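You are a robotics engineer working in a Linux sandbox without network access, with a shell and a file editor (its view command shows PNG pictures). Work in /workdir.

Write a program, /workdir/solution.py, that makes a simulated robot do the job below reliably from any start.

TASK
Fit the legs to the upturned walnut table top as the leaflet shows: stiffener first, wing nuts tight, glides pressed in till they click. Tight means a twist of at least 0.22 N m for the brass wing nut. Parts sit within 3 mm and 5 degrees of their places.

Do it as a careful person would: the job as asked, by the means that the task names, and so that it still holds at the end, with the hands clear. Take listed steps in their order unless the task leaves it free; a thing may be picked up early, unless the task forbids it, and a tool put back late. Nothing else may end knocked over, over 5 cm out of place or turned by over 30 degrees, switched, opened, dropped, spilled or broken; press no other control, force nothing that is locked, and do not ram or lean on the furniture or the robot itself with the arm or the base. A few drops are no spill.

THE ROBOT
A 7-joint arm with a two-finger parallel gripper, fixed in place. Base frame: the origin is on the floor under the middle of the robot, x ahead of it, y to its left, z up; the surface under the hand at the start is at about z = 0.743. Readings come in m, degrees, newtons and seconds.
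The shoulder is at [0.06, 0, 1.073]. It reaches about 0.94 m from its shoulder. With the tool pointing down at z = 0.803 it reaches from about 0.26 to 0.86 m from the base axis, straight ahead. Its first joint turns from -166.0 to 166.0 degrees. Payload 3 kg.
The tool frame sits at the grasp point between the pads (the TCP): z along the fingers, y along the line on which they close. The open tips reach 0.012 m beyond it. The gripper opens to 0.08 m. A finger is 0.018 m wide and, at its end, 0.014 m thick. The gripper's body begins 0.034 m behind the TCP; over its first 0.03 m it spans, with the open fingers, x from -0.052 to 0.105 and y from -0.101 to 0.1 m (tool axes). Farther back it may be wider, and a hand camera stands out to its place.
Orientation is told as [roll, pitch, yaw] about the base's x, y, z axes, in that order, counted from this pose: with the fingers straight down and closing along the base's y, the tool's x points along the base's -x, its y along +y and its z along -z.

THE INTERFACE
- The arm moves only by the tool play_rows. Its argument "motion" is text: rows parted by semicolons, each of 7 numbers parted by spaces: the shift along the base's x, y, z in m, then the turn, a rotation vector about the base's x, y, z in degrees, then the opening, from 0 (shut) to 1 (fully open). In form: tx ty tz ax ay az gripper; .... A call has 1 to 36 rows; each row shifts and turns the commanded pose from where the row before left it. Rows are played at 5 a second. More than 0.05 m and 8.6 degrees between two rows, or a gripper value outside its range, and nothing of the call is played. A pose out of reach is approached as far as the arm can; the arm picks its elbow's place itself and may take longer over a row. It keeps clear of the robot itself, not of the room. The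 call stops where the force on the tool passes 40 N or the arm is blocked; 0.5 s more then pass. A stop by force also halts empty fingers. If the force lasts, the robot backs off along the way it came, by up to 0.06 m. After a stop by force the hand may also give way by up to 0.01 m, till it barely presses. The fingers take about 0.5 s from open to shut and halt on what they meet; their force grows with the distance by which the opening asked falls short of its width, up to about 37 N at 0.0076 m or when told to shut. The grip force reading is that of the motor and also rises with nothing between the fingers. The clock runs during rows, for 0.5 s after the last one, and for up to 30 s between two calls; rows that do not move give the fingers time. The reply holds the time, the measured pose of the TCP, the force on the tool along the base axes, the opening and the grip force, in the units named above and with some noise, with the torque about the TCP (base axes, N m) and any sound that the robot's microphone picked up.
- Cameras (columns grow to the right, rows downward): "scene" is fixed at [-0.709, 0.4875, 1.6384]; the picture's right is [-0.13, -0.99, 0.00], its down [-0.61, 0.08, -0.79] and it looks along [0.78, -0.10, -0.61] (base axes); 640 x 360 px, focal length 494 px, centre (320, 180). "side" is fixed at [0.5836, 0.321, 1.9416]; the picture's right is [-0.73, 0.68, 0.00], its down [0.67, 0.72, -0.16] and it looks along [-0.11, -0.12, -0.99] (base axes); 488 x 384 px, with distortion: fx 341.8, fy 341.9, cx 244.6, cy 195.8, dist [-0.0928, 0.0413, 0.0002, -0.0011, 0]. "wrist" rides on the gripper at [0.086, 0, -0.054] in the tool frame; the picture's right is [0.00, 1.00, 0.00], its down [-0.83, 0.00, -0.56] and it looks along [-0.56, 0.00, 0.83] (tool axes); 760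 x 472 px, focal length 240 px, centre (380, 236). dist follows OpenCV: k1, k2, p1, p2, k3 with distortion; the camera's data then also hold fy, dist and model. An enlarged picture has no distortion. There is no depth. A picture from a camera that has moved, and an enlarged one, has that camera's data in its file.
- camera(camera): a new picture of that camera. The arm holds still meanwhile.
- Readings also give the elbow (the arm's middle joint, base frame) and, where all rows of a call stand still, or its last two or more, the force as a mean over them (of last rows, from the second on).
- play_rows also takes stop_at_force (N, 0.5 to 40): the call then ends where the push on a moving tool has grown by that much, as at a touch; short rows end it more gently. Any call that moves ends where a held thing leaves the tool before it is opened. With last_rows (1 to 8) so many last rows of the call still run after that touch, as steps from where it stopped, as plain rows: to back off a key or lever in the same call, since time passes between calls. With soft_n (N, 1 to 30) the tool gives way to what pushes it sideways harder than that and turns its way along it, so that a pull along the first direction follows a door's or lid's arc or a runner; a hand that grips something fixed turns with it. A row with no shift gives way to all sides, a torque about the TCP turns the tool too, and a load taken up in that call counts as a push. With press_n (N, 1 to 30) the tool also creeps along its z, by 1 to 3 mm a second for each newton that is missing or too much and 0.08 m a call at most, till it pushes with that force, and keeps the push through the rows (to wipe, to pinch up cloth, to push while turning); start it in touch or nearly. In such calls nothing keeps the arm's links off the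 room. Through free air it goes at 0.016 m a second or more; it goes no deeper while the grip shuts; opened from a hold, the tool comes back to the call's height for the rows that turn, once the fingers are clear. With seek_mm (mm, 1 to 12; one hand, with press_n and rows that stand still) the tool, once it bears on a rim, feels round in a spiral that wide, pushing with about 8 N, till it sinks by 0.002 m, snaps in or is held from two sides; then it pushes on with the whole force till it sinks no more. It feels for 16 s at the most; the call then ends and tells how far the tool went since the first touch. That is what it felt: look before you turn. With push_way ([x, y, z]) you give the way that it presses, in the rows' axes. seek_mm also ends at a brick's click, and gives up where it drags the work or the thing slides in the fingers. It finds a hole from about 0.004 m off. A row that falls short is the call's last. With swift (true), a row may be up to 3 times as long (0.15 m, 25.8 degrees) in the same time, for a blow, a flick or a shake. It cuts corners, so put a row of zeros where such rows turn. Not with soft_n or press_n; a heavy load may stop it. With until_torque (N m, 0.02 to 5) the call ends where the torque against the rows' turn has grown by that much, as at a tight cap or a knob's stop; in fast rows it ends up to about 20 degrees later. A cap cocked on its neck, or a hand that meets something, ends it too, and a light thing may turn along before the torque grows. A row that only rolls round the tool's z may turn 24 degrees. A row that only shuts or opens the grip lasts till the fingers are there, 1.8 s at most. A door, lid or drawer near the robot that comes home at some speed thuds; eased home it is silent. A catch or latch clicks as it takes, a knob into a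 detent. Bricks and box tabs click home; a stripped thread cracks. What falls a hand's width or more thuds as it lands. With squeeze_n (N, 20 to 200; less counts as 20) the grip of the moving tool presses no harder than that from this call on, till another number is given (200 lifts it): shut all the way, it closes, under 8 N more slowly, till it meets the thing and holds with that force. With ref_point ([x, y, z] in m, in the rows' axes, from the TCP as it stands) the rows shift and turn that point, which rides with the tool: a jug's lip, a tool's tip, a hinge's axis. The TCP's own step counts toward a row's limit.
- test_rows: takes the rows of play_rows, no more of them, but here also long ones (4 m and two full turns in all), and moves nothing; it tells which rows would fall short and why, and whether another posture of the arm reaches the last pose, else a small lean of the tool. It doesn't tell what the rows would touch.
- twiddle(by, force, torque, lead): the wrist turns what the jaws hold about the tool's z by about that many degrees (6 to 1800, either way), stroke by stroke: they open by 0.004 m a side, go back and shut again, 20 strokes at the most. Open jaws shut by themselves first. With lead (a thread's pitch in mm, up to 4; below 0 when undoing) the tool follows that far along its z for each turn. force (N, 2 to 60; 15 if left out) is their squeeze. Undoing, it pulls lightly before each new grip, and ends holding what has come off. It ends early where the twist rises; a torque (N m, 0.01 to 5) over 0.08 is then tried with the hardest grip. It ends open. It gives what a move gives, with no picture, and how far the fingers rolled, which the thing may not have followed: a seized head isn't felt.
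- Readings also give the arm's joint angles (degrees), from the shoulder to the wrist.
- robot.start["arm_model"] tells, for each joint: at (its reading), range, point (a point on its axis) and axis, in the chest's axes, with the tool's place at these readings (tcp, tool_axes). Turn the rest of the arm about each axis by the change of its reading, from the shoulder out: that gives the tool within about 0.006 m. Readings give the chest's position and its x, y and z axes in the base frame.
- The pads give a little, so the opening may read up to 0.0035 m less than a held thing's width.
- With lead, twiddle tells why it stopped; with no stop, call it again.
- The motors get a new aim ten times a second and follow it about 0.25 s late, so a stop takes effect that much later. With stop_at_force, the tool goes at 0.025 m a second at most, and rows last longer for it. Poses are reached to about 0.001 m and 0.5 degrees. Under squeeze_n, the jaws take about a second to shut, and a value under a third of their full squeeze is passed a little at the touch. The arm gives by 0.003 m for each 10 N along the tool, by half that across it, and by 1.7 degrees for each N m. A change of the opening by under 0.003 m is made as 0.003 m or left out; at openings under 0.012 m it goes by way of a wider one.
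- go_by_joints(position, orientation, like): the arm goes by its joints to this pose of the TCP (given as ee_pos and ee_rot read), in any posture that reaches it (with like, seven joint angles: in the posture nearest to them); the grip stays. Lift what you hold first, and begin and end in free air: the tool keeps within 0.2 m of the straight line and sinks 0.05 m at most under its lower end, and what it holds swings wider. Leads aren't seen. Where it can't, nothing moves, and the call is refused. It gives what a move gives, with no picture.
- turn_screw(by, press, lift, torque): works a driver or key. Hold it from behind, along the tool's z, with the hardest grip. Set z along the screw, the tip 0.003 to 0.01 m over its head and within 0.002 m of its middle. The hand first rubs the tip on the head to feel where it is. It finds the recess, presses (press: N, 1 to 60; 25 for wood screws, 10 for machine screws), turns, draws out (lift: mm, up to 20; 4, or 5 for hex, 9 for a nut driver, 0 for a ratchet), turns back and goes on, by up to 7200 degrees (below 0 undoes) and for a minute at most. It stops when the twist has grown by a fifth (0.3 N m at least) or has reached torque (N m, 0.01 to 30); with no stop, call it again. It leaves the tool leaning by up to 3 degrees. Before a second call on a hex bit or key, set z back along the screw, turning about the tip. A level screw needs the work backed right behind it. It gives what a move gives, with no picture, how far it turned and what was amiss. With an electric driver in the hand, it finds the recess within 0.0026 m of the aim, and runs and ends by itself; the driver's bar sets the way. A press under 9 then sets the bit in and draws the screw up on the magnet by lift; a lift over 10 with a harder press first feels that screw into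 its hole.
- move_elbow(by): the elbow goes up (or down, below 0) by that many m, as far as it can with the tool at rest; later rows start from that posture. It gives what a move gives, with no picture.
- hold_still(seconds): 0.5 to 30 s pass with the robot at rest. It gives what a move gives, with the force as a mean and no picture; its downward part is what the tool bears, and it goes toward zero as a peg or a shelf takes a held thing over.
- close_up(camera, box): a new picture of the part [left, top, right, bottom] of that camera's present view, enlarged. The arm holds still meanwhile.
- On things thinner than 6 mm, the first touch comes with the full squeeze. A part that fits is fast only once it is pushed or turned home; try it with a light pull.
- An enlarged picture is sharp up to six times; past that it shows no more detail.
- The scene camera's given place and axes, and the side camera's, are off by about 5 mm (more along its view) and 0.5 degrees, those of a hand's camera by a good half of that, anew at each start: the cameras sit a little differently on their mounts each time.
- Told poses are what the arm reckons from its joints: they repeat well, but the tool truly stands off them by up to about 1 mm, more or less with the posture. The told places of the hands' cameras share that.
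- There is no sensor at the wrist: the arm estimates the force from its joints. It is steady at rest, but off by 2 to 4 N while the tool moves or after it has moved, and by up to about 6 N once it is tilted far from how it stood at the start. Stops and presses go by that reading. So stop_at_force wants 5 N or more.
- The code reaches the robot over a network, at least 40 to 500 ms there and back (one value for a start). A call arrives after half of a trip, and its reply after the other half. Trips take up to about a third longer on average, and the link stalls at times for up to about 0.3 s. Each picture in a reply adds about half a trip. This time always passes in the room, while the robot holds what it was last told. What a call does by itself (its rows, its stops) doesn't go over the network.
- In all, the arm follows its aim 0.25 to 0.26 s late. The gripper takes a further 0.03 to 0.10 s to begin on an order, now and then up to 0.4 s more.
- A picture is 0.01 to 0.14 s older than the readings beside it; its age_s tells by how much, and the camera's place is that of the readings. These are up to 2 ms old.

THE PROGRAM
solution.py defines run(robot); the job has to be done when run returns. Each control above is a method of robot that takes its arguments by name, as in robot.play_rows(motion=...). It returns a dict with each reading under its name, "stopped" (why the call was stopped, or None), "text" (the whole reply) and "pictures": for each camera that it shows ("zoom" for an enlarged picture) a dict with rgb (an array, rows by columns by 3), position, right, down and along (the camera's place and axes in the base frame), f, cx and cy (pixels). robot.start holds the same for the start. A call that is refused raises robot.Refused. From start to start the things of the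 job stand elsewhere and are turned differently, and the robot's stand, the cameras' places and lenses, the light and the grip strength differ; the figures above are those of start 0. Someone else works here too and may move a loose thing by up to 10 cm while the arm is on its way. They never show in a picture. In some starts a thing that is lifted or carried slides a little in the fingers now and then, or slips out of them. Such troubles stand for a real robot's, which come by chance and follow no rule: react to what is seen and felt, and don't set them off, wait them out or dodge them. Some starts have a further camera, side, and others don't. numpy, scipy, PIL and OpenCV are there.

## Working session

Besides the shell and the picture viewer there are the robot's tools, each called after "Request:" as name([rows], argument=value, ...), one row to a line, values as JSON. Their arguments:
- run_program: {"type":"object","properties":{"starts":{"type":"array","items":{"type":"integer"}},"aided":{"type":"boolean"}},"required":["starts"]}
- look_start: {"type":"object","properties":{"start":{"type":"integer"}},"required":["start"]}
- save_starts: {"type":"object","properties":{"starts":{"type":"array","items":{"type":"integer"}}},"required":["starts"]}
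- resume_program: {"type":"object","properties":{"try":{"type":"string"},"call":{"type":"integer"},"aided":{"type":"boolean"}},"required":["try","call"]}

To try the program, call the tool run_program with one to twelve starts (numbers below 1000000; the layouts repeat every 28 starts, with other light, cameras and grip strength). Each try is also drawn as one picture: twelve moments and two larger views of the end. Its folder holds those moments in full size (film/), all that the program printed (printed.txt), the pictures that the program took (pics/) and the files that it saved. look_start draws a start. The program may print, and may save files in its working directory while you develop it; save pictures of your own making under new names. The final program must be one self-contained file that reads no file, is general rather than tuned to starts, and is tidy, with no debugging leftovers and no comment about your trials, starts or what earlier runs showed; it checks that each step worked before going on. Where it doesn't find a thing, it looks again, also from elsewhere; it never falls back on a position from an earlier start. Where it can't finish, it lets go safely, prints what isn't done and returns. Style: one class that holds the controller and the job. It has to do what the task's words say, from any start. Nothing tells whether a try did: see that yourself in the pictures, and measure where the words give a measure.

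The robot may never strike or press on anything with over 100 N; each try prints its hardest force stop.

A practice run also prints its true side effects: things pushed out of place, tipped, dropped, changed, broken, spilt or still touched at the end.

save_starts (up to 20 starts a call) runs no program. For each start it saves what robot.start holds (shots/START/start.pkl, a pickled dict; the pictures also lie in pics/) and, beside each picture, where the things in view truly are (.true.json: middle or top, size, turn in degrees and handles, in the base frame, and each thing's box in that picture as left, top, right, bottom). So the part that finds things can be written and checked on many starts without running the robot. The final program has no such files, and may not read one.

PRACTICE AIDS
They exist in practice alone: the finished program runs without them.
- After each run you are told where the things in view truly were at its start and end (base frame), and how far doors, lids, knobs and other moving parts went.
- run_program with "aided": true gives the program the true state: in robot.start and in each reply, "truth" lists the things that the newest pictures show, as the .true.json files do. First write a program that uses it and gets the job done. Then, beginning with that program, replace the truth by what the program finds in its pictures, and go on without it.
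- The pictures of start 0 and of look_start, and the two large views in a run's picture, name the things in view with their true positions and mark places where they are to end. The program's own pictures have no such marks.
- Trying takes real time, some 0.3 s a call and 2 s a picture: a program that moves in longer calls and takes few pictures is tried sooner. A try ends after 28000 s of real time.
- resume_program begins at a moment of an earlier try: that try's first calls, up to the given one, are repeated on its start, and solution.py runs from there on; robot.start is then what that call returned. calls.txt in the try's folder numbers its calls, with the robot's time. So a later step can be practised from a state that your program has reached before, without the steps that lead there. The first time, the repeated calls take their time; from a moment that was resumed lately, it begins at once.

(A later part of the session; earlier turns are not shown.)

```bash
cd /workdir; cat src/job.py
```

```text
# ---------------------------------------------------------------- the controller and the job

MOUNT = pose((0.0861, 0, -0.0543), turn(Y, -34.216) @ turn(Z, 90))
PLAIN_LENS = Record(f=240.0, centre=np.array([380.0, 236.0]))
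TOUCH, NUDGE, PRESSES, TWIST, STROKE_OPENING = 8, 12, (26, 34), 0.42, 0.052

# Where the hand stands to look over the bench: x and y in the bench's axes, and its yaw off their y.
STATIONS = [(0.0, -0.16, 0), (0.36, -0.16, 0), (-0.36, -0.16, 0)]
MORE_STATIONS = [(-0.2, -0.06, 40), (-0.45, -0.03, -40), (-0.2, -0.18, -70), (0.2, -0.18, 70), (0.45, -0.03, 40),
                 (0.2, -0.06, -40), (0.0, -0.03, 130)]

# What is enlarged to line a part up with its seat.
LANDMARKS = {**{kind: [CORNERS[kind]] for kind in SMALL},
             "stiffener": [corners_of((side * 0.06, -0.045, 0), (side * 0.155, 0.045, 0.02)) for side in (-1, 1)],
             "frame": [CORNERS["frame"], *(corners_of((-0.025, side * 0.02, 0), (0.025, side * 0.06, 0.02))
                                           for side in (-1, 1))]}

# How a part may have slid (m), swung, sagged and spun (degrees) between the fingers.
SLIPS = {"stiffener": ((0,), range(-20, 21), (0,), (0,)),
         "frame": ((0, 0.014, 0.028), range(-78, 79, 3), range(-8, 9, 2), (0,)),
         **{kind: ((0,), range(-45, 46, 3), (0,), range(-18, 19, 9) if kind == "nut" else (0,)) for kind in SMALL}}


class Setback(Exception):
    """A step did not work out and has to be tried again."""


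class TableFitter:
    def __init__(self, robot):
        self.robot, self.reading = robot, robot.start
        self.aim, self.opening, self.mount = self.hand, self.width, MOUNT
        self.things, self.seats, self.shunned, self.last_seen = [], seats_in_order(), [], {}
        self.walnut, self.plane, self.outline = None, None, np.zeros((0, 2))
        self.cargo, self.held, self.held_width = None, None, 0.0

    # ------------------------------------------------------------ what is known

    @property
    def hand(self):
        attitude = Rotation.from_euler("xyz", self.reading["ee_rot"], degrees=True).as_matrix()
        return pose(self.reading["ee_pos"], attitude @ FINGERS_DOWN)

    @property
    def width(self):
        return self.reading["gripper_width"]

    @property
    def top(self):
        return self.things[0].place

    @property
    def bench(self):
        return self.top[2, 3] - TOP_HEIGHT

    def all_of(self, *kinds):
        return [thing for thing in self.things if thing.kind in kinds]

    def loose(self, *kinds):
        taken = [self.cargo, *(seat.part for seat in self.seats)]
        return [thing for thing in self.all_of(*kinds) if not any(thing is other for other in taken)]

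    def missing(self, *kinds):
        return sum(COUNTS.get(kind, 1) - len(self.all_of(kind)) for kind in kinds)

    def note(self, kind, place):
        self.things.append(Record(kind=kind, place=place, origins=[]))

    def forget(self, thing):
        """Give up a thing's pose; from now on things of its kind may lie anyhow."""
        self.things = [other for other in self.things if other is not thing]
        self.last_seen[thing.kind] = middle_of(thing)

    def lies_on_top(self, thing):
        return thing is not self.cargo and np.all(np.abs(apply(inverse(self.top), middle_of(thing))[:2]) < (0.2, 0.145))

    def shift_top(self, place):
        """Take note that the top has moved to this place, with all that lies on it."""
        change = place @ inverse(self.top)
        for thing in list(filter(self.lies_on_top, self.things)):
            thing.place = change @ thing.place

    def host_of(self, seat):
        return seat.host.part if seat.host else self.things[0]

    def place_of(self, seat):
        return self.host_of(seat).place @ seat.place

    def lies_in(self, thing, seat):
        sideways, upward = misfit(thing.kind, thing.place, self.place_of(seat))
        return sideways < 0.006 and -0.003 < upward < ENTRIES[seat.kind].rest + 0.0025

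    def chart(self, without=None, ends=True, more=()):
        """The heights of all that stands on the bench; past the bench's ends there may be walls."""
        standing = [thing for thing in (*self.things, *more) if thing is not self.cargo and thing is not without]
        clouds = [apply(thing.place, SKINS[thing.kind]) for thing in standing]
        if ends and len(self.outline):
            clouds.append(apply(self.plane, [(x, y, 0.6) for y in np.arange(-0.3, 0.45, CELL) for x in
                                             (self.outline[:, 0].min() - 0.045, self.outline[:, 0].max() + 0.045)]))
        return chart_of(clouds, self.bench, self.shunned)

    # ------------------------------------------------------------ moving

    def rows_through(self, way):
        rows, aim = [], self.aim
        for target in way:
            change = change_between(aim, target)
            change = np.r_[change[:3].round(4), change[3:].round(1)]
            aim = nudged(aim, change)
            rows.append(" ".join(f"{value:.4f}" for value in (*change, min(1.0, self.opening / OPEN))))
        return "; ".join(rows), aim

    def play(self, way, **options):
        """Take the hand through these poses; tells why it was stopped, if it was."""
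        for first in range(0, len(way), 36):
            motion, self.aim = self.rows_through(way[first:first + 36])
            self.reading = self.robot.play_rows(motion=motion, **options)
            stopped, gap = self.reading["stopped"], change_between(self.aim, self.hand)
            if not stopped and (np.linalg.norm(gap[:3]) > 0.008 or np.linalg.norm(gap[3:]) > 5):
                stopped = "the arm has fallen short"
            if stopped or "press_n" in options:
                self.aim = self.hand
            if self.cargo:
                self.cargo.place = self.hand @ self.held
                if self.width < 0.001 or "left the tool" in (stopped or ""):
                    self.forget(self.cargo)
                    self.cargo = None
                    raise Setback("the part has slipped out of the fingers")
            if stopped:
                return stopped
        return None

    def follow(self, way, **options):
        """Take the hand through poses that should be free; a stop that wasn't asked for is a setback."""
        stopped = self.play(way, **options)
        if stopped and "asked" not in stopped:
            self.shunned.append(way[-1])
            raise Setback(stopped)

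    def move(self, target, step=0.02, **options):
        return self.play(way_between(self.aim, target, step) + [target], **options)

    def rise(self, height, step=0.01):
        return self.move(shifted(self.aim, height * Z), step)

    def lower(self, target, step=0.002):
        """Go down to the target gently, ending at a touch; tells how far above it the hand has stayed."""
        self.move(target, step, stop_at_force=TOUCH)
        return self.hand[2, 3] - target[2, 3]

    def grip(self, opening):
        self.opening = opening
        self.play([self.aim] * 2)

    def resync(self):
        """In free air, take a lasting gap between the commanded and the measured pose into account."""
        gap = change_between(self.aim, self.hand)
        gap[:3] *= np.abs(gap[:3]) > 0.00055
        gap[3:] *= np.abs(gap[3:]) > 0.4
        self.aim = nudged(self.aim, gap)
        return gap.any()

    def settle(self, target):
        """Come down on a pose in free air, more exactly than a plain move does."""
        for _ in range(4):
            self.follow(way_between(self.aim, shifted(target, 0.004 * Z), 0.01) + [target] * 3)
            if not self.resync():
                break

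    def travel(self, target, onward=None):
        """Go over everything on the bench to the target, if the arm reaches it and onward; parts are carried low."""
        chart = self.chart(ends=False)
        skin = finger_skin(max(self.width, self.opening))
        if self.cargo:
            part = apply(self.held, SKINS[self.cargo.kind][::5])
            skin = np.vstack([skin, part + 0.08 * np.linalg.norm(part[:, :2], axis=1)[:, None] * Z])
        hands = [self.aim, *map(clear_of_shoulder, way_between(self.aim, target, 0.012, 4.0)), target]
        needed, steps = [lifted_clear(chart, hand, skin)[2, 3] for hand in hands], np.arange(len(hands))
        heights = (needed - (0.009 if self.cargo else 0.0) * np.maximum(0, np.abs(steps[:, None] - steps) - 2)).max(axis=1)
        up, *across, over = (shifted(hand, (height - hand[2, 3]) * Z) for hand, height in zip(hands, heights))
        way = [up, up, *across[1:-1:2], over, over, over, target, target, target]
        self.check_reach([up, *across[5::8], over, target] + [onward] * (onward is not None))
        self.follow([hand for start, end in zip([self.aim, *way], way) for hand in way_between(start, end, 0.035)])
        self.resync()

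    def stand_at(self, hand):
        """Open the fingers and go to look from this pose, or from as much higher as there is room."""
        self.opening = OPEN
        self.travel(lifted_clear(self.chart(), clear_of_shoulder(hand), finger_skin(OPEN)))

    def station(self, x, y, yaw):
        return hand_at(apply(self.plane, (x, y, 0.29)), heading(self.plane[:3, 1]) + yaw)

    def unwind(self):
        """Bring the elbow back over the arm, high above the bench, if it has drifted sideways."""
        if abs(self.reading["joint angles"][2]) < 28:
            return
        way = heading(self.top[:3, 3] - SHOULDER)
        spot = SHOULDER + 0.56 * toward(way)
        try:
            self.travel(hand_at(spot, way))
        except Setback:
            self.rise(spot[2] - self.aim[2, 3], 0.02)
        with suppress(self.robot.Refused):
            self.reading = self.robot.go_by_joints(position=spot.tolist(), orientation=[0, 0, way],
                                                   like=[way, 0, 0, 116, 0, 62, 0])
            self.aim = self.hand

    def check_reach(self, way):
        if "fall short" in self.robot.test_rows(motion=self.rows_through(way)[0])["text"]:
            self.shunned.append(way[-1])
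            raise Setback("the arm doesn't reach there")

    # ------------------------------------------------------------ looking

    def wrist_view(self, picture):
        view = view_of(picture)
        view.hand, view.camera = self.hand, self.hand @ self.mount
        view.blinds = placed(inverse(self.mount), hand_solids(self.width))
        return view

    def look(self, points=None):
        """A picture from the wrist camera, enlarged round these points if there are any."""
        if points is None:
            return self.wrist_view(self.robot.camera(camera="wrist")["pictures"]["wrist"])
        size = 2 * PLAIN_LENS.centre
        spots = np.clip(pixels_of(PLAIN_LENS, apply(inverse(self.hand @ self.mount), points)), 0, size)
        half = np.clip((np.ptp(spots, axis=0) / size).max() * 0.6 + 0.015, 1 / 12, 0.5) * size
        middle = np.clip((spots.min(axis=0) + spots.max(axis=0)) / 2, half, size - half)
        frame = np.r_[middle - half, middle + half].round().astype(int).tolist()
        return self.wrist_view(self.robot.close_up(camera="wrist", box=frame)["pictures"]["zoom"])

    def masked(self, view, without=None, *kinds):
        """The view together with the known things, of these kinds if any are named, that may hide something in it."""
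        solids = [solid for thing in (self.all_of(*kinds) if kinds else self.things) if thing is not without
                  for solid in placed(inverse(view.camera) @ thing.place, SHAPES[thing.kind].solids)]
        return Record(**{**vars(view), "blinds": view.blinds + solids})

    def best_of(self, view, fits):
        """Of several fits, the one that agrees best with the view's edges and colours; None if none does well."""
        for fit in fits:
            fit.merit = fit.support * (fit.support > 0.5)
            if fit.kind in COUNTS:
                match = colour_match(view, fit.kind, fit.place, self.walnut)
                sound = (match.shown > 0.12 and fit.support > 0.58 and match.overlap + 2 * fit.support > 1.65
                         and (fit.kind in SMALL or match.overlap > 0.25))
                fit.merit = sound * (fit.support + match.overlap / 2)
        return max((fit for fit in fits if fit.merit), key=lambda fit: fit.merit, default=None)

    def locate(self, kind, views, groups, reach, step):
        """The pose of the top, the holder or the leaflet near a guess from one of the groups, or None."""
        fit = self.best_of(views[0], [fit for guesses in groups for fit in
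                                      fits_of(views, kind, guesses, reach, step, (step, step, 0.001, 0, 0, 4), 2)])
        return fit and fit.place

    def resting_guesses(self, kind, attitudes, view, blob):
        """The ways in which a part may lie on the surfaces that the line of sight to a blob meets."""
        eye, spot = view.camera[:3, 3], blob[:3, 3]
        beds = {round(self.bench + height, 4) for height in (0, RIDGE_HEIGHT * (kind == "washer"))}
        for thing in self.all_of("top", "holder", "frame") if kind in SMALL else self.all_of("top"):
            beds |= {round(solid.corners[:, 2].max() + 0.001 * (thing.kind == "top"), 4)
                     for solid in placed(thing.place, SHAPES[thing.kind].solids)
                     if solid.bears and hidden(eye + 1.3 * (spot - eye)[None], eye, [solid], -0.008)[0]}
        guesses = []
        for bed, (rotation, period) in product(beds, attitudes):
            height = apply(resting(kind, rotation, spot, bed), CENTRES[kind])[2]
            centre = eye + (spot - eye) * (height - eye[2]) / (spot[2] - eye[2])
            yaws = range(0, period, 12) if kind in SMALL else heading(blob[:3, 0]) + np.arange(-4.5, 5, 1.5)
            lengthwise = blob[:3, int(kind == "frame")]
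            guesses += [resting(kind, turn(Z, yaw) @ rotation, centre + shift * lengthwise, bed)
                        for yaw in yaws for shift in ((0,) if kind in SMALL else (-0.05, 0, 0.05))]
        return guesses

    def askew_fits(self, kind, plain, blob, hints, without):
        """Fits of a part that may have fallen over, or onto the edge of something."""
        view, small = self.masked(plain, without), kind in SMALL
        if kind in ASKEW:
            guesses = self.resting_guesses(kind, ASKEW[kind], view, blob)
        else:
            guesses = hints[:1] or fallen_frames(self.masked(plain, without, kind, "leaflet"), self.chart(ends=False),
                                                 self.plane, self.outline, self.walnut, blob[:3, 3])
        reach, step = (0.012, 0.001) if small else (0.028 if kind in ASKEW else 0.006, 0.002)
        fits = fits_of([view], kind, guesses, reach, step, (2 * step, 2 * step, 2 * step, 5, 5, 6), 8)
        matches = [colour_match(view, kind, fit.place, self.walnut) for fit in fits]
        return [fit for fit, match in zip(fits, matches)
                if match.overlap > 0.5 and (small or match.shown > 0.5 and fit.support > 0.66) and not buried(view, fit)]
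< truncated lines 286-572 >
...035 * Z) @ inverse(self.held), drop.place @ inverse(self.held))
        if self.check_cargo(self.close_looks()):
            drop = self.drop_for(drops, drop)
            self.travel(shifted(drop.place, (drop.height + 0.012) * Z) @ inverse(self.held))
        self.lower(shifted(drop.place, drop.height * Z) @ inverse(self.held), 0.0015)
        self.shunned.append(self.aim)
        if not self.refind(self.release()):
            raise Setback("the part hasn't stayed where it was set down")

    def sweep_for(self, thing):
        """The best way to push a small part to a freer place, but not towards the bench's edge; or None."""
        def inland(shift):
            spot = apply(inverse(self.plane), middle_of(thing) + shift)[:2]
            return cv2.pointPolygonTest(np.float32(self.outline), spot.tolist(), True)

        shifts = [length * toward(heading(self.top[:3, 0]) + yaw) for length in (0.04, 0.1) for yaw in range(0, 360, 15)]
        shifts = [shift for shift in shifts if inland(shift) > min(0.04, inland(0) - 0.003)]
        return best_sweep(thing, self.chart(), self.chart(thing), shifts)

    def push(self, thing, way):
        """Push a part that can't be taken as it lies; it has to be found anew afterwards."""
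        self.opening = way.opening
        self.travel(shifted(way.start, 0.03 * Z), way.start)
        self.shunned.append(way.start)
        if self.lower(way.start) < 0.004:
            self.move(way.end, 0.002, stop_at_force=TOUCH)
            self.move(shifted(self.aim, 0.2 * (way.start - self.aim)[:3, 3]))
        self.forget(thing)
        raise Setback(f"a {thing.kind} had to be pushed")

    def sighted(self, host, views, least):
        """A fit of the top or a frame close to its known pose, if the views give it that much support."""
        views = sorted((self.masked(view, host) for view in views),
                       key=lambda view: -in_sight(SHAPES[host.kind], inverse(view.camera) @ host.place, view).sum())
        slack = (0.0007, 0.0007, 0.0002, 0, 0, 0.1)
        near = fit_pose(views, host.kind, host.place, slack, (10, 7, 5, 3, 2))
        near.support += 0.06
        fit = max([near, *fits_of(views, host.kind, [host.place], 0.006, 0.0005, slack, 1)], key=lambda fit: fit.support)
        return fit if fit.support > least else None

    def line_up(self, seat):
        """Hold the part over its seat and measure both in the same pictures; tells the drop."""
        drops, host, drop = drops_into(seat.kind, self.place_of(seat)), self.host_of(seat), None
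        for _ in range(4):
            drop = self.drop_for(drops, drop)
            hand = drop.place @ inverse(self.held)
            self.travel(hovering(self.chart(), seat.kind, hand), shifted(hand, drop.height * Z))
            views = self.close_looks(drop.place)
            if not self.check_cargo(views):
                raise Setback("the held part can't be made out")
            if seat.kind == "frame" and inverse(self.held)[2, 3] > LEG_HEIGHT - 0.014:
                raise Setback("the frame is sliding out of the fingers")
            drop = self.drop_for(drops, drop)
            change = change_between(hand, drop.place @ inverse(self.held))
            if np.linalg.norm(change[:3]) < 0.006 and np.linalg.norm(change[3:]) < 5:
                break
        fit = self.sighted(host, views, 0.45) or self.sighted(host, [self.look()], 0.3)
        if not fit:
            raise Setback("the seat isn't to be seen under the part")
        drop.place = fit.place @ inverse(host.place) @ drop.place
        shift = (fit.place - host.place)[:3, 3] * (1, 1, 0)
        if seat.host:
            host.place = shifted(host.place, shift)
        elif np.linalg.norm(shift) > 0.0025:
            self.shift_top(shifted(self.top, shift))
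        return drop

    def insert(self, seat):
        """Lower the held part into its seat, and let go once it is seen to have entered."""
        way = ENTRIES[seat.kind]
        for aside in (0 * X, 0 * X, *(0.001 * toward(yaw) for yaw in (0, 120, 240))):
            drop = self.line_up(seat)
            hand = shifted(drop.place, aside) @ inverse(self.held)
            self.settle(shifted(hand, (way.entry + 0.004) * Z))
            height = drop.height + self.lower(shifted(hand, drop.height * Z), 0.0015)
            if seat.kind in SMALL and height > way.entry - 0.0025:
                self.play([self.aim] * 2, press_n=TOUCH, seek_mm=3, push_way=[0, 0, -1])
            self.check_cargo(self.close_looks())
            sideways, upward = misfit(seat.kind, self.cargo.place, drop.place)
            if sideways < 0.003 and upward < drop.height + 0.004:
                break
            slope = self.cargo.place[2, 0] - drop.place[2, 0]
            if seat.kind == "stiffener" and abs(slope) > 0.004:
                self.held = self.held @ pose((0.0035 * np.sign(slope), 0, 0))
            self.rise(0.015, 0.005)
        else:
            raise Setback("the part doesn't go into its seat")
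        yaw = heading(self.top[:3, :3].T @ self.cargo.place[:3, 0])
        rested = drop.place @ level((0, 0, way.rest), yaw - heading(self.top[:3, :3].T @ drop.place[:3, 0]))
        thing = self.release()
        thing.place = rested
        if not (self.refind(thing, drop.place) and self.lies_in(thing, seat)):
            raise Setback("the part isn't in its seat")

    # ------------------------------------------------------------ fastening

    def check_seated(self, seat):
        """Back off, look at the part in this seat and tell how far it still stands above its place."""
        thing, home = seat.part, self.place_of(seat)
        self.rise(0.025)
        self.opening = OPEN
        self.rise(0.03)
        if not (self.refind(thing, pose((*thing.place[:2, 3], home[2, 3]))) and self.lies_in(thing, seat)):
            seat.part = None
            raise Setback(f"the {seat.kind} is no longer in its seat")
        return thing.place[2, 3] - home[2, 3]

    def spin(self, nut, orbit):
        """Run a wing nut down its stud by pushing its wings round with one finger; tells whether it resisted."""
        first = np.argmin([abs(wrap(point.bearing - heading(nut.place[:3, 1]), 180)) for point in orbit])
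        hands = [point.hand for point in orbit[first:] + orbit[:first]]
        self.opening = OPEN
        self.travel(shifted(hands[0], 0.025 * Z), hands[0])
        self.lower(hands[0], 0.004)
        return bool(self.play((hands[1:] + hands[:1]) * 7, stop_at_force=NUDGE))

    def swing(self, nut, lean, first, last, **options):
        """Turn the hand round a nut from one yaw to another."""
        yaws = np.linspace(first, last, int(abs(last - first) / 7.5) + 2)
        way = [turning_hand(nut.place[:3, 3], yaw, lean) for yaw in yaws]
        self.follow(way_between(self.aim, way[0]) + way[1:] + way[-1:], **options)

    def twist(self):
        """The torque with which the shut fingers turn the nut clockwise."""
        return self.reading["torque"][2]

    def wrench(self, nut, lane, start):
        """Turn a gripped wing nut along a lane; tells whether it resisted with the full twist."""
        twists = [self.twist()]
        if twists[0] < TWIST:
            self.swing(nut, lane.lean, start, lane.last, until_torque=0.3)
            twists = [self.twist()]
        yaw = start + wrap(heading(-self.aim[:3, 0]) - start + 170) - 170
        while twists[-1] < TWIST + 0.15 and (len(twists) < 2 or np.mean(twists[-2:]) < TWIST):
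            if yaw < lane.last - 3:
                return False
            step = 2 if twists[-1] > 0.15 else 3
            self.swing(nut, lane.lean, yaw, yaw - step)
            twists, yaw = twists + [self.twist()], yaw - step
        return True

    def stroke(self, nut):
        """Grip a wing nut, turn it as far as the hand has room and let go; tells whether it is tight."""
        lanes = lanes_at(self.chart(nut), nut.place[:3, 3])
        if not lanes:
            self.shunned.clear()
            raise Setback("the hand has no room to turn the wing nut")
        lane, start = best_stroke(lanes, heading(nut.place[:3, 0]))
        hand = turning_hand(nut.place[:3, 3], start, lane.lean)
        self.opening = STROKE_OPENING
        self.travel(shifted(hand, 0.025 * Z), hand)
        self.settle(hand)
        self.grip(0.0)
        try:
            return self.width > 0.01 and self.wrench(nut, lane, start)
        finally:
            self.grip(STROKE_OPENING)

    def tighten(self, seat):
        """Turn a wing nut till it sits on its washer and resists with the full twist."""
        nut, resisted = seat.part, False
        gap = nut.place[2, 3] - self.place_of(seat)[2, 3]
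        for _ in range(20):
            self.unwind()
            orbit = gap > 0.0022 and not resisted and best_orbit(self.chart(nut), nut.place[:3, 3] - gap * Z)
            resisted, tight = (self.spin(nut, orbit), False) if orbit else (False, self.stroke(nut))
            gap = self.check_seated(seat)
            if tight and gap < 0.003:
                return
        raise Setback("the wing nut doesn't get tight")

    def press(self, seat):
        """Press a glide home with the shut fingers."""
        hand = best_press(self.chart(seat.part), apply(seat.part.place, (0, 0, 0.021)))
        self.opening = 0.0
        self.travel(shifted(hand, 0.012 * Z), shifted(hand, -0.003 * Z))
        for force in PRESSES:
            self.move(shifted(hand, 0.002 * Z), 0.004)
            self.move(shifted(hand, -0.022 * Z), 0.001, stop_at_force=force)
            clicked = "snap" in str(self.reading.get("heard"))
            if clicked:
                break
        if self.check_seated(seat) > 0.0017 and not clicked:
            raise Setback("the glide hasn't clicked home")

    # ------------------------------------------------------------ the job

    def in_the_way(self, seat):
        """The loose parts that lie on a seat."""
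        skin = apply(self.place_of(seat), SKINS[seat.kind])
        return [thing for thing in self.loose(*COUNTS)
                if depth_in(chart_of([apply(thing.place, SKINS[thing.kind])], self.bench, []), skin, NEAR) > 0.001]

    def shut_in(self, seat):
        """The small parts that could no longer be taken once the frames are on, if this seat is a frame's."""
        frames = [Record(kind="frame", place=self.place_of(other)) for other in self.seats if other.kind == "frame"]
        return [thing for thing in self.loose(*SMALL) if seat.kind == "frame"
                and distance_to(Record(kind="frame", place=self.place_of(seat)), thing.place[:3, 3]) < 0.3
                and not grips_on(thing, self.chart(more=frames), self.chart(thing, more=frames))]

    def fetch(self, seat):
        """Bring a part into this seat or, while that can't be done, move whatever helps towards it."""
        blockers, spot = self.in_the_way(seat), self.place_of(seat)[:3, 3]
        wanted = blockers or sorted(self.loose(seat.kind), key=lambda part: distance_to(part, spot))
        fitting = [thing for thing in wanted if thing.kind == seat.kind and len(blockers) < 2
                   and (thing.kind != "frame" or tilt_of(thing.place) < 25)]
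        awkward = [thing for thing in wanted if blockers or len(thing.origins) < 2 or tilt_of(thing.place) > 5]
        gaps = [(min(distance_to(thing, point) for point in (spot, *map(middle_of, wanted))), thing)
                for thing in self.loose(*COUNTS) if thing.kind != seat.kind and len(thing.origins) < 2]
        neighbours = [thing for gap, thing in sorted(gaps, key=lambda entry: entry[0]) if gap < 0.1]
        for things, goal in ((self.shut_in(seat), None), (fitting, seat), (awkward, None), (neighbours, None)):
            for thing in things:
                way = things is awkward and best_tipping(thing, self.chart(thing))
                if way:
                    return self.push(thing, way)
                grip = self.grip_for(thing, goal)
                if grip:
                    self.take(thing, goal, grip)
                    return self.insert(seat) if goal else self.set_down()
        for thing in wanted:
            way = thing.kind in SMALL and self.sweep_for(thing)
            if way:
                return self.push(thing, way)
        for thing in wanted:
            self.forget(thing)
        raise Setback(f"the hand can't get at the {wanted[0].kind}")

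    def advance(self, seat):
        """Do the next thing that a seat needs."""
        self.unwind()
        if not seat.part:
            seat.part = next((thing for thing in self.loose(seat.kind) if self.lies_in(thing, seat)), None)
        if seat.part:
            if seat.kind == "frame":
                seat.part.place = seat.part.place @ level((0, 0, 0), 180 * (seat.part.place[:3, 0] @ self.top[:3, 0] < 0))
            elif seat.kind == "nut":
                self.tighten(seat)
            elif seat.kind == "glide":
                self.press(seat)
            seat.done = True
        elif not self.loose(seat.kind):
            raise Setback(f"no {seat.kind} is to be seen")
        else:
            self.fetch(seat)

    def recover(self):
        """After a setback: put down what is held, get clear, and look for what is missing."""
        if self.cargo:
            self.unwind()
            self.set_down()
        self.rise(max(0.02, self.bench + 0.12 - self.aim[2, 3]))
        self.grip(OPEN)
        self.scan(self.look())
        self.unwind()
        self.check_top()
        seat = next(seat for seat in self.seats if not seat.done)
        if self.missing(seat.kind) and not seat.part:
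            self.inspect(seat)
        self.survey(*COUNTS)

    def persist(self, step, finished):
        """Repeat a step, recovering from its setbacks, till it is finished; tells whether it got there."""
        troubled, setbacks = False, []
        for _ in range(24):
            try:
                if troubled and self.outline.size:
                    self.recover()
                troubled = False
                step()
            except (Setback, self.robot.Refused) as setback:
                print("Setback:", setback)
                troubled, setbacks = True, setbacks + [str(setback)]
            if finished() or len(setbacks) > 5 and len(set(setbacks[-6:])) == 1:
                break
        return bool(finished())

    def work(self):
        ready = self.persist(self.get_bearings, lambda: self.outline.size)
        for seat in self.seats:
            ready = ready and self.persist(lambda: self.advance(seat), lambda: seat.done)
        with suppress(Setback):
            if self.cargo:
                self.lower(shifted(self.aim, (self.bench - self.aim[2, 3]) * Z))
                self.release()
        self.rise(max(0.0, BENCH + 0.28 - self.aim[2, 3]))
        undone = [seat.kind for seat in self.seats if not seat.done]
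        print("Not done: " + ", ".join(undone) if undone else "The legs are fitted.")
```

```bash
cd /workdir; sed -n 284,575p src/job.py
```

```text
        return [fit for fit, match in zip(fits, matches)
                if match.overlap > 0.5 and (small or match.shown > 0.5 and fit.support > 0.66) and not buried(view, fit)]

    def identify(self, kinds, blob, hints=(), without=None):
        """Enlarge a spot and find which of these kinds of part lies there, and how; None if none does."""
        small, fallen = kinds[0] in SMALL, [kind for kind in kinds if kind in self.last_seen]
        spot = blob[:3, 3] + corners_of((-0.024,) * 3, (0.024,) * 3) if small else apply(blob, CORNERS[kinds[0]])
        plain = self.look(None if "frame" in fallen and not hints else spot)
        view = self.masked(plain, without)
        reach, step, slack = (0.012, 0.001, (0.0007, 1.5, 1.5, 6)) if small else (0.028, 0.002, (0.0003, 0.2, 0.2, 3))
        fits = [fit for kind in kinds for fit in
                fits_of([view], kind, self.resting_guesses(kind, RESTS[kind], view, blob), reach, step,
                        (step, step, *slack), 6) if not buried(view, fit)]
        if hints:
            fits += fits_of([view], kinds[0], hints, 0.004, 0.0007, (step, step, *slack), 3)
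        for kind in fallen:
            if max((fit.support for fit in fits), default=0) < 0.8:
                fits += self.askew_fits(kind, plain, blob, hints, without)
        others = [middle_of(thing) for thing in self.all_of(*kinds) if thing is not without]
        return self.best_of(view, [fit for fit in fits if all(np.linalg.norm(middle_of(fit) - other) > 0.012
                                                              for other in others)])

    def refind(self, thing, seat=None):
        """Measure anew how a thing lies, maybe in a seat at this pose; forgets it if it is no longer there."""
        blob = pose(middle_of(thing), thing.place[:3, :3]) if thing.kind in SMALL else shifted(thing.place, 0.005 * Z)
        fit = self.identify([thing.kind], blob, [thing.place, *(() if seat is None else poses_in(thing.kind, seat))], thing)
        if fit:
            thing.place = fit.place
        else:
            self.forget(thing)
        return bool(fit)

    def scan(self, view):
        """Check the loose parts nearby against a picture, and look in it for those that are missing."""
        for thing in self.loose(*COUNTS):
            match = colour_match(self.masked(view, thing), thing.kind, thing.place, self.walnut)
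            nearby = np.linalg.norm(middle_of(thing) - view.camera[:3, 3]) < 0.42
            if nearby and match.shown > 0.6 and match.overlap < (0.35 if thing.kind == "glide" else 0.45):
                self.refind(thing)
        if self.missing("leaflet"):
            self.find_leaflet([view])
        for kinds in (["frame"], ["stiffener"], ["nut"], ["washer", "glide"]):
            for sought in filter(self.missing, kinds):
                blobs = blobs_of(sought, self.masked(view), self.plane, self.outline, self.walnut,
                                 self.last_seen.get(sought))
                for blob in blobs[:self.missing(*kinds) + 1 + (sought in self.last_seen)]:
                    fit = self.missing(sought) and self.identify(kinds, blob)
                    if fit and self.missing(fit.kind):
                        self.note(fit.kind, fit.place)
        self.find_holder()

    def find_leaflet(self, views):
        views = [self.masked(view) for view in views]
        groups = [[self.top @ level((x, 0.24, -TOP_HEIGHT), yaw) for yaw in range(-30, 31, 2)]
                  for x in (-0.2, -0.1, 0, 0.1, 0.2)]
        place = self.locate("leaflet", views, groups, 0.07, 0.005)
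        if place is not None and colour_match(views[0], "leaflet", place, self.walnut).overlap > 0.5:
            self.note("leaflet", place)

    def find_holder(self):
        """The holder has the bench's colour, so it is sought under the washers that lie on its ridge."""
        washers = np.array([thing.place[:3, 3] for thing in self.loose("washer")
                            if abs(thing.place[2, 3] - self.bench - RIDGE_HEIGHT) < 0.003]).reshape(-1, 3)
        for holder in self.all_of("holder"):
            if np.any(np.abs(apply(inverse(holder.place), washers)[:, :2] - (0.028, 0)) > (0.012, 0.125)):
                self.forget(holder)
        if not self.missing("holder") or not len(washers):
            return
        middle = washers.mean(axis=0)
        yaws = range(0, 360, 3)
        if len(washers) > 1:
            yaws = heading(washers[-1] - washers[0]) + np.array([-91, -90, -89, 89, 90, 91])
        guesses = [level((*middle[:2], self.bench), yaw) @ pose((-0.028, y, 0))
                   for yaw in yaws for y in np.arange(-0.09, 0.1, 0.03)]
        view = self.look(np.vstack([apply(guess, CORNERS["holder"]) for guess in guesses]))
        place = self.locate("holder", [self.masked(view)], [guesses], 0.006, 0.0015)
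        if place is not None:
            self.note("holder", place)

    def survey(self, *kinds):
        """Look over the bench from one station after another till nothing of these kinds is missing."""
        stations = sorted(STATIONS, key=lambda spot: np.linalg.norm((self.station(*spot) - self.aim)[:3, 3]))
        for x, y, yaw in stations + MORE_STATIONS:
            if not self.missing(*kinds):
                break
            try:
                self.stand_at(self.station(x, y, yaw))
            except Setback:
                continue
            view = self.look()
            if not yaw:
                corners = np.vstack([self.outline, bench_outline(self.masked(view), self.plane, self.walnut)])
                self.outline = corners[ConvexHull(corners).vertices] if len(corners) > 2 else corners
            self.scan(view)

    def find_top(self, guesses):
        """Look down on each guess in turn, and then all round, till the top is in view."""
        around = [pose(SHOULDER + 0.55 * toward(yaw)) for yaw in (0, 45, 90, -45, -90)]
        self.rise(max(0.0, BENCH + 0.36 - self.aim[2, 3]), 0.025)
        for guess in guesses + around:
            way = (guess[:3, 3] - SHOULDER) * (1, 1, 0)
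            spot = SHOULDER + unit(way) * np.clip(np.linalg.norm(way) - 0.1, 0.38, 0.6)
            self.move(hand_at((*spot[:2], BENCH + 0.36), heading(way)), 0.035)
            self.play([self.aim])
            view = self.look()
            rough = top_guesses([view])[0]
            place = self.locate("top", [view], [[rough @ level((0, 0, 0), yaw) for yaw in range(-15, 16, 2)]], 0.06, 0.004)
            if place is not None:
                colours, shown = floor_plan(view, place, (0.19, 0.13), 0.004)
                self.walnut = np.median(colours[shown], axis=0)
                return place @ level((0, 0, 0), 180 * (place[:3, 1] @ way < 0)), view
        raise Setback("the table top is nowhere to be seen")

    def check_top(self):
        """Look whether the top is still where it was."""
        self.stand_at(self.station(*STATIONS[0]))
        view = self.masked(self.look(), self.things[0])
        near = fit_pose([view], "top", self.top, (0.001, 0.001, 0, 0, 0, 0.3), (3, 2, 2))
        far = fits_of([view], "top", [self.top @ level((0, 0, 0), yaw) for yaw in range(-30, 31, 2)], 0.1, 0.004,
                      (0.004, 0.004, 0, 0, 0, 2), 2)
        near.support += 0.05
        fit = self.best_of(view, [near, *far])
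        if fit and np.abs(apply(fit.place, STUDS) - apply(self.top, STUDS)).max() > 0.003:
            self.shift_top(fit.place)
            for thing in filter(self.lies_on_top, self.loose(*SMALL)):
                self.forget(thing)

    def inspect(self, seat):
        """Look whether a part that is missing lies in this seat."""
        place = self.place_of(seat)
        self.stand_at(best_press(self.chart(), place[:3, 3] + 0.08 * Z) if seat.kind in SMALL else side_on(place))
        self.note(seat.kind, place)
        self.refind(self.things[-1], place)

    def feel_top(self):
        """Touch the top with the fingertips to learn its height."""
        spot = apply(self.top, (0, -0.06, TIP + 0.010))
        self.opening = 0.02
        self.travel(hand_at(spot, heading(spot - SHOULDER)))
        if self.lower(shifted(self.aim, -0.024 * Z), 0.0004) < 0.003:
            raise Setback("the fingers haven't met the table top")
        self.top[2, 3] = self.hand[2, 3] - TIP
        self.opening = OPEN

    def calibrate(self):
        """Find how the wrist camera sits on the hand, and the top exactly, from views all round the studs."""
        views = []
        for x, yaws in ((-0.145, (-60, 30, 120)), (0.145, (120, 30, -60))):
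            spot = apply(self.top, (x, 0, 0))
            for yaw in yaws:
                self.travel(hand_at(spot + (0.125 if yaw == 30 else 0.155) * Z, heading(spot - SHOULDER) + yaw))
                views.append(self.look(spot + corners_of((-0.05, -0.05, 0), (0.05, 0.05, STUD_HEIGHT))))
                if yaw == 30:
                    views.append(self.look())

        def staged(change, view):
            camera = view.hand @ self.mount @ nudged(np.eye(4), change[6:])
            return SHAPES["top"], inverse(camera) @ nudged(self.top, change[:6])

        slack = (0.003, 0.003, 0, 0.1, 0.1, 1, 0.003, 0.003, 0.004, 0.4, 0.4, 0.4)
        change, support = fit_edges(views, staged, slack, (30, 30, 20, 20, 12, 8, 8, 5, 3, 2, 2))
        self.mount = self.mount @ nudged(np.eye(4), change[6:])
        self.things[0].place = nudged(self.top, change[:6])
        return support > 0.7 and views[2::4]

    def get_bearings(self):
        pictures = self.robot.start["pictures"]
        place, view = self.find_top(top_guesses([view_of(pictures["scene"]), self.wrist_view(pictures["wrist"])]))
        self.things = []
        self.note("top", place)
        self.feel_top()
        views = self.calibrate() or self.calibrate()
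        if not views:
            raise Setback("the wrist camera's pictures don't agree with the table top")
        self.plane = self.top @ pose((0, 0.08, 0.01 - TOP_HEIGHT))
        self.find_leaflet([Record(**{**vars(each), "camera": each.hand @ self.mount}) for each in (view, *views)])
        self.survey(*COUNTS, "leaflet", "holder")

    def check_cargo(self, views):
        """Measure how the held part sits between the fingers; tells whether it could be made out."""
        thing, pivot = self.cargo, self.hand @ pose(rotation=turn(X, 90))
        views = [self.masked(view, thing) for view in views]
        bar = thing.kind == "stiffener"
        slack = (0.001 * (not bar), 0.001, 0.0003, 1.5, 1.5, 3)
        fits = [fit_pose(views, thing.kind, thing.place, (0, 0, 0.0003, 0, 1.5, 0) if bar else slack,
                         (20, 12, 8, 5, 3, 2), pivot)]
        fits[0].support += 0.1
        if fits[0].support < 0.93:
            guesses = [self.hand @ pose(slide * Z, turn(Y, swing) @ turn(X, sag)) @ self.held @ level(0 * Z, spin)
                       for slide, swing, sag, spin in product(*SLIPS[thing.kind])]
            fits += fits_of(views, thing.kind, guesses, 0.0084, 0.0007, slack, 6, pivot)
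        fit = self.best_of(views[0], fits)
        if fit:
            thing.place, self.held = fit.place, inverse(self.hand) @ fit.place
        return bool(fit)

    def close_looks(self, *places):
        """Enlarged pictures of the held part and of the poses that it is to take."""
        return [self.look(np.vstack([apply(place, points) for place in (self.cargo.place, *places)]))
                for points in LANDMARKS[self.cargo.kind]]

    # ------------------------------------------------------------ handling

    def free_drops(self, thing):
        return drops_onto(thing, self.top, self.chart(thing), self.seats[0].done)

    def grip_for(self, thing, seat, near=None):
        """The best grip to bring a thing to that seat or, without one, to a free spot on the top; or None."""
        drops = drops_into(thing.kind, self.place_of(seat)) if seat else self.free_drops(thing)
        return best_grip(thing, self.chart(), self.chart(thing), drops, *((self.aim, 0.003) if near is None else (near, 0.1)))

    def drop_for(self, drops, former=None):
        """The best way to let go of the held part, keeping to a former one while that still serves."""
        chart = self.chart()
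        drop = (former and best_drop(chart, self.held, self.held_width, [former])
                or best_drop(chart, self.held, self.held_width, drops(self.held)))
        if not drop:
            raise Setback("there is no room to let go of the part as it is held")
        return drop

    def approach(self, thing, seat, grip):
        """Come over a thing, looking twice on the way, and tell the grip for it as it lies now."""
        missing = self.missing(*COUNTS)
        for attempt in range(4):
            if thing.kind == "stiffener":
                self.stand_at(side_on(thing.place))
            else:
                self.opening = grip.opening if attempt else OPEN
                height = 0.04 if attempt else max(0.06, self.bench + 0.15 - grip.hand[2, 3])
                self.travel(shifted(grip.hand, height * Z), grip.hand)
            if attempt:
                self.refind(thing)
            else:
                self.scan(self.look())
            if not any(thing is other for other in self.things):
                self.shunned.append(grip.hand)
                raise Setback("the part is no longer where it was")
            if self.missing(*COUNTS) > missing:
                raise Setback("another part is no longer where it was")
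            former, grip = grip, self.grip_for(thing, seat, grip.hand)
            if not grip:
                raise Setback("the part can't be taken as it lies")
            if attempt and alike(former.hand, grip.hand):
                return grip
        raise Setback("the pictures disagree on how the part lies")

    def take(self, thing, seat, grip):
        grip = self.approach(thing, seat, grip)
        self.opening = grip.opening
        self.travel(shifted(grip.hand, 0.035 * Z), grip.hand)
        self.settle(shifted(grip.hand, 0.03 * Z))
        blocked = self.lower(shifted(grip.hand, 0.004 * Z), 0.004) > 0.003
        blocked = blocked or self.lower(shifted(grip.hand, -grip.deeper * Z), 0.001) > 0.002 + grip.deeper
        if not blocked:
            self.grip(grip.pinch.width + 0.004)
            self.grip(0.0)
        if blocked or not -0.005 < self.width - grip.pinch.width < 0.002:
            self.shunned.append(grip.hand)
            self.grip(grip.opening)
            raise Setback("the fingers haven't got hold of the part")
        closing = self.hand[:3, 1]
        aside = (self.hand[:3, 3] - apply(thing.place, grip.pinch.point)) @ closing
        self.cargo, self.held_width = thing, grip.pinch.width
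        thing.origins.append(thing.place)
        self.held = inverse(self.hand) @ shifted(grip.part, aside * closing)
        self.rise(0.02, 0.005)

    def release(self):
        """Open the fingers just enough, draw them off and tell what they held."""
        thing, self.cargo = self.cargo, None
        self.grip(self.held_width + 0.007)
        self.rise(0.03, 0.006)
        self.opening = OPEN
        self.rise(0.03)
        if thing.kind == "stiffener":
            self.stand_at(side_on(thing.place))
        return thing

    def set_down(self):
        """Put the held part on a free spot of the top or, failing that, back where it lay."""
        def drops(held):
            return [*free(held), Record(place=self.cargo.origins[-1], least=0.0005, most=0.014, cost=45.0)]

        free = self.free_drops(self.cargo)
        if self.cargo.kind == "frame" and tilt_of(self.cargo.place) > 45:
            self.rise(0.07)
            self.check_cargo(self.close_looks())
        drop = self.drop_for(drops)
        self.travel(shifted(drop.place, 0.035 * Z) @ inverse(self.held), drop.place @ inverse(self.held))
        if self.check_cargo(self.close_looks()):
            drop = self.drop_for(drops, drop)
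            self.travel(shifted(drop.place, (drop.height + 0.012) * Z) @ inverse(self.held))
```

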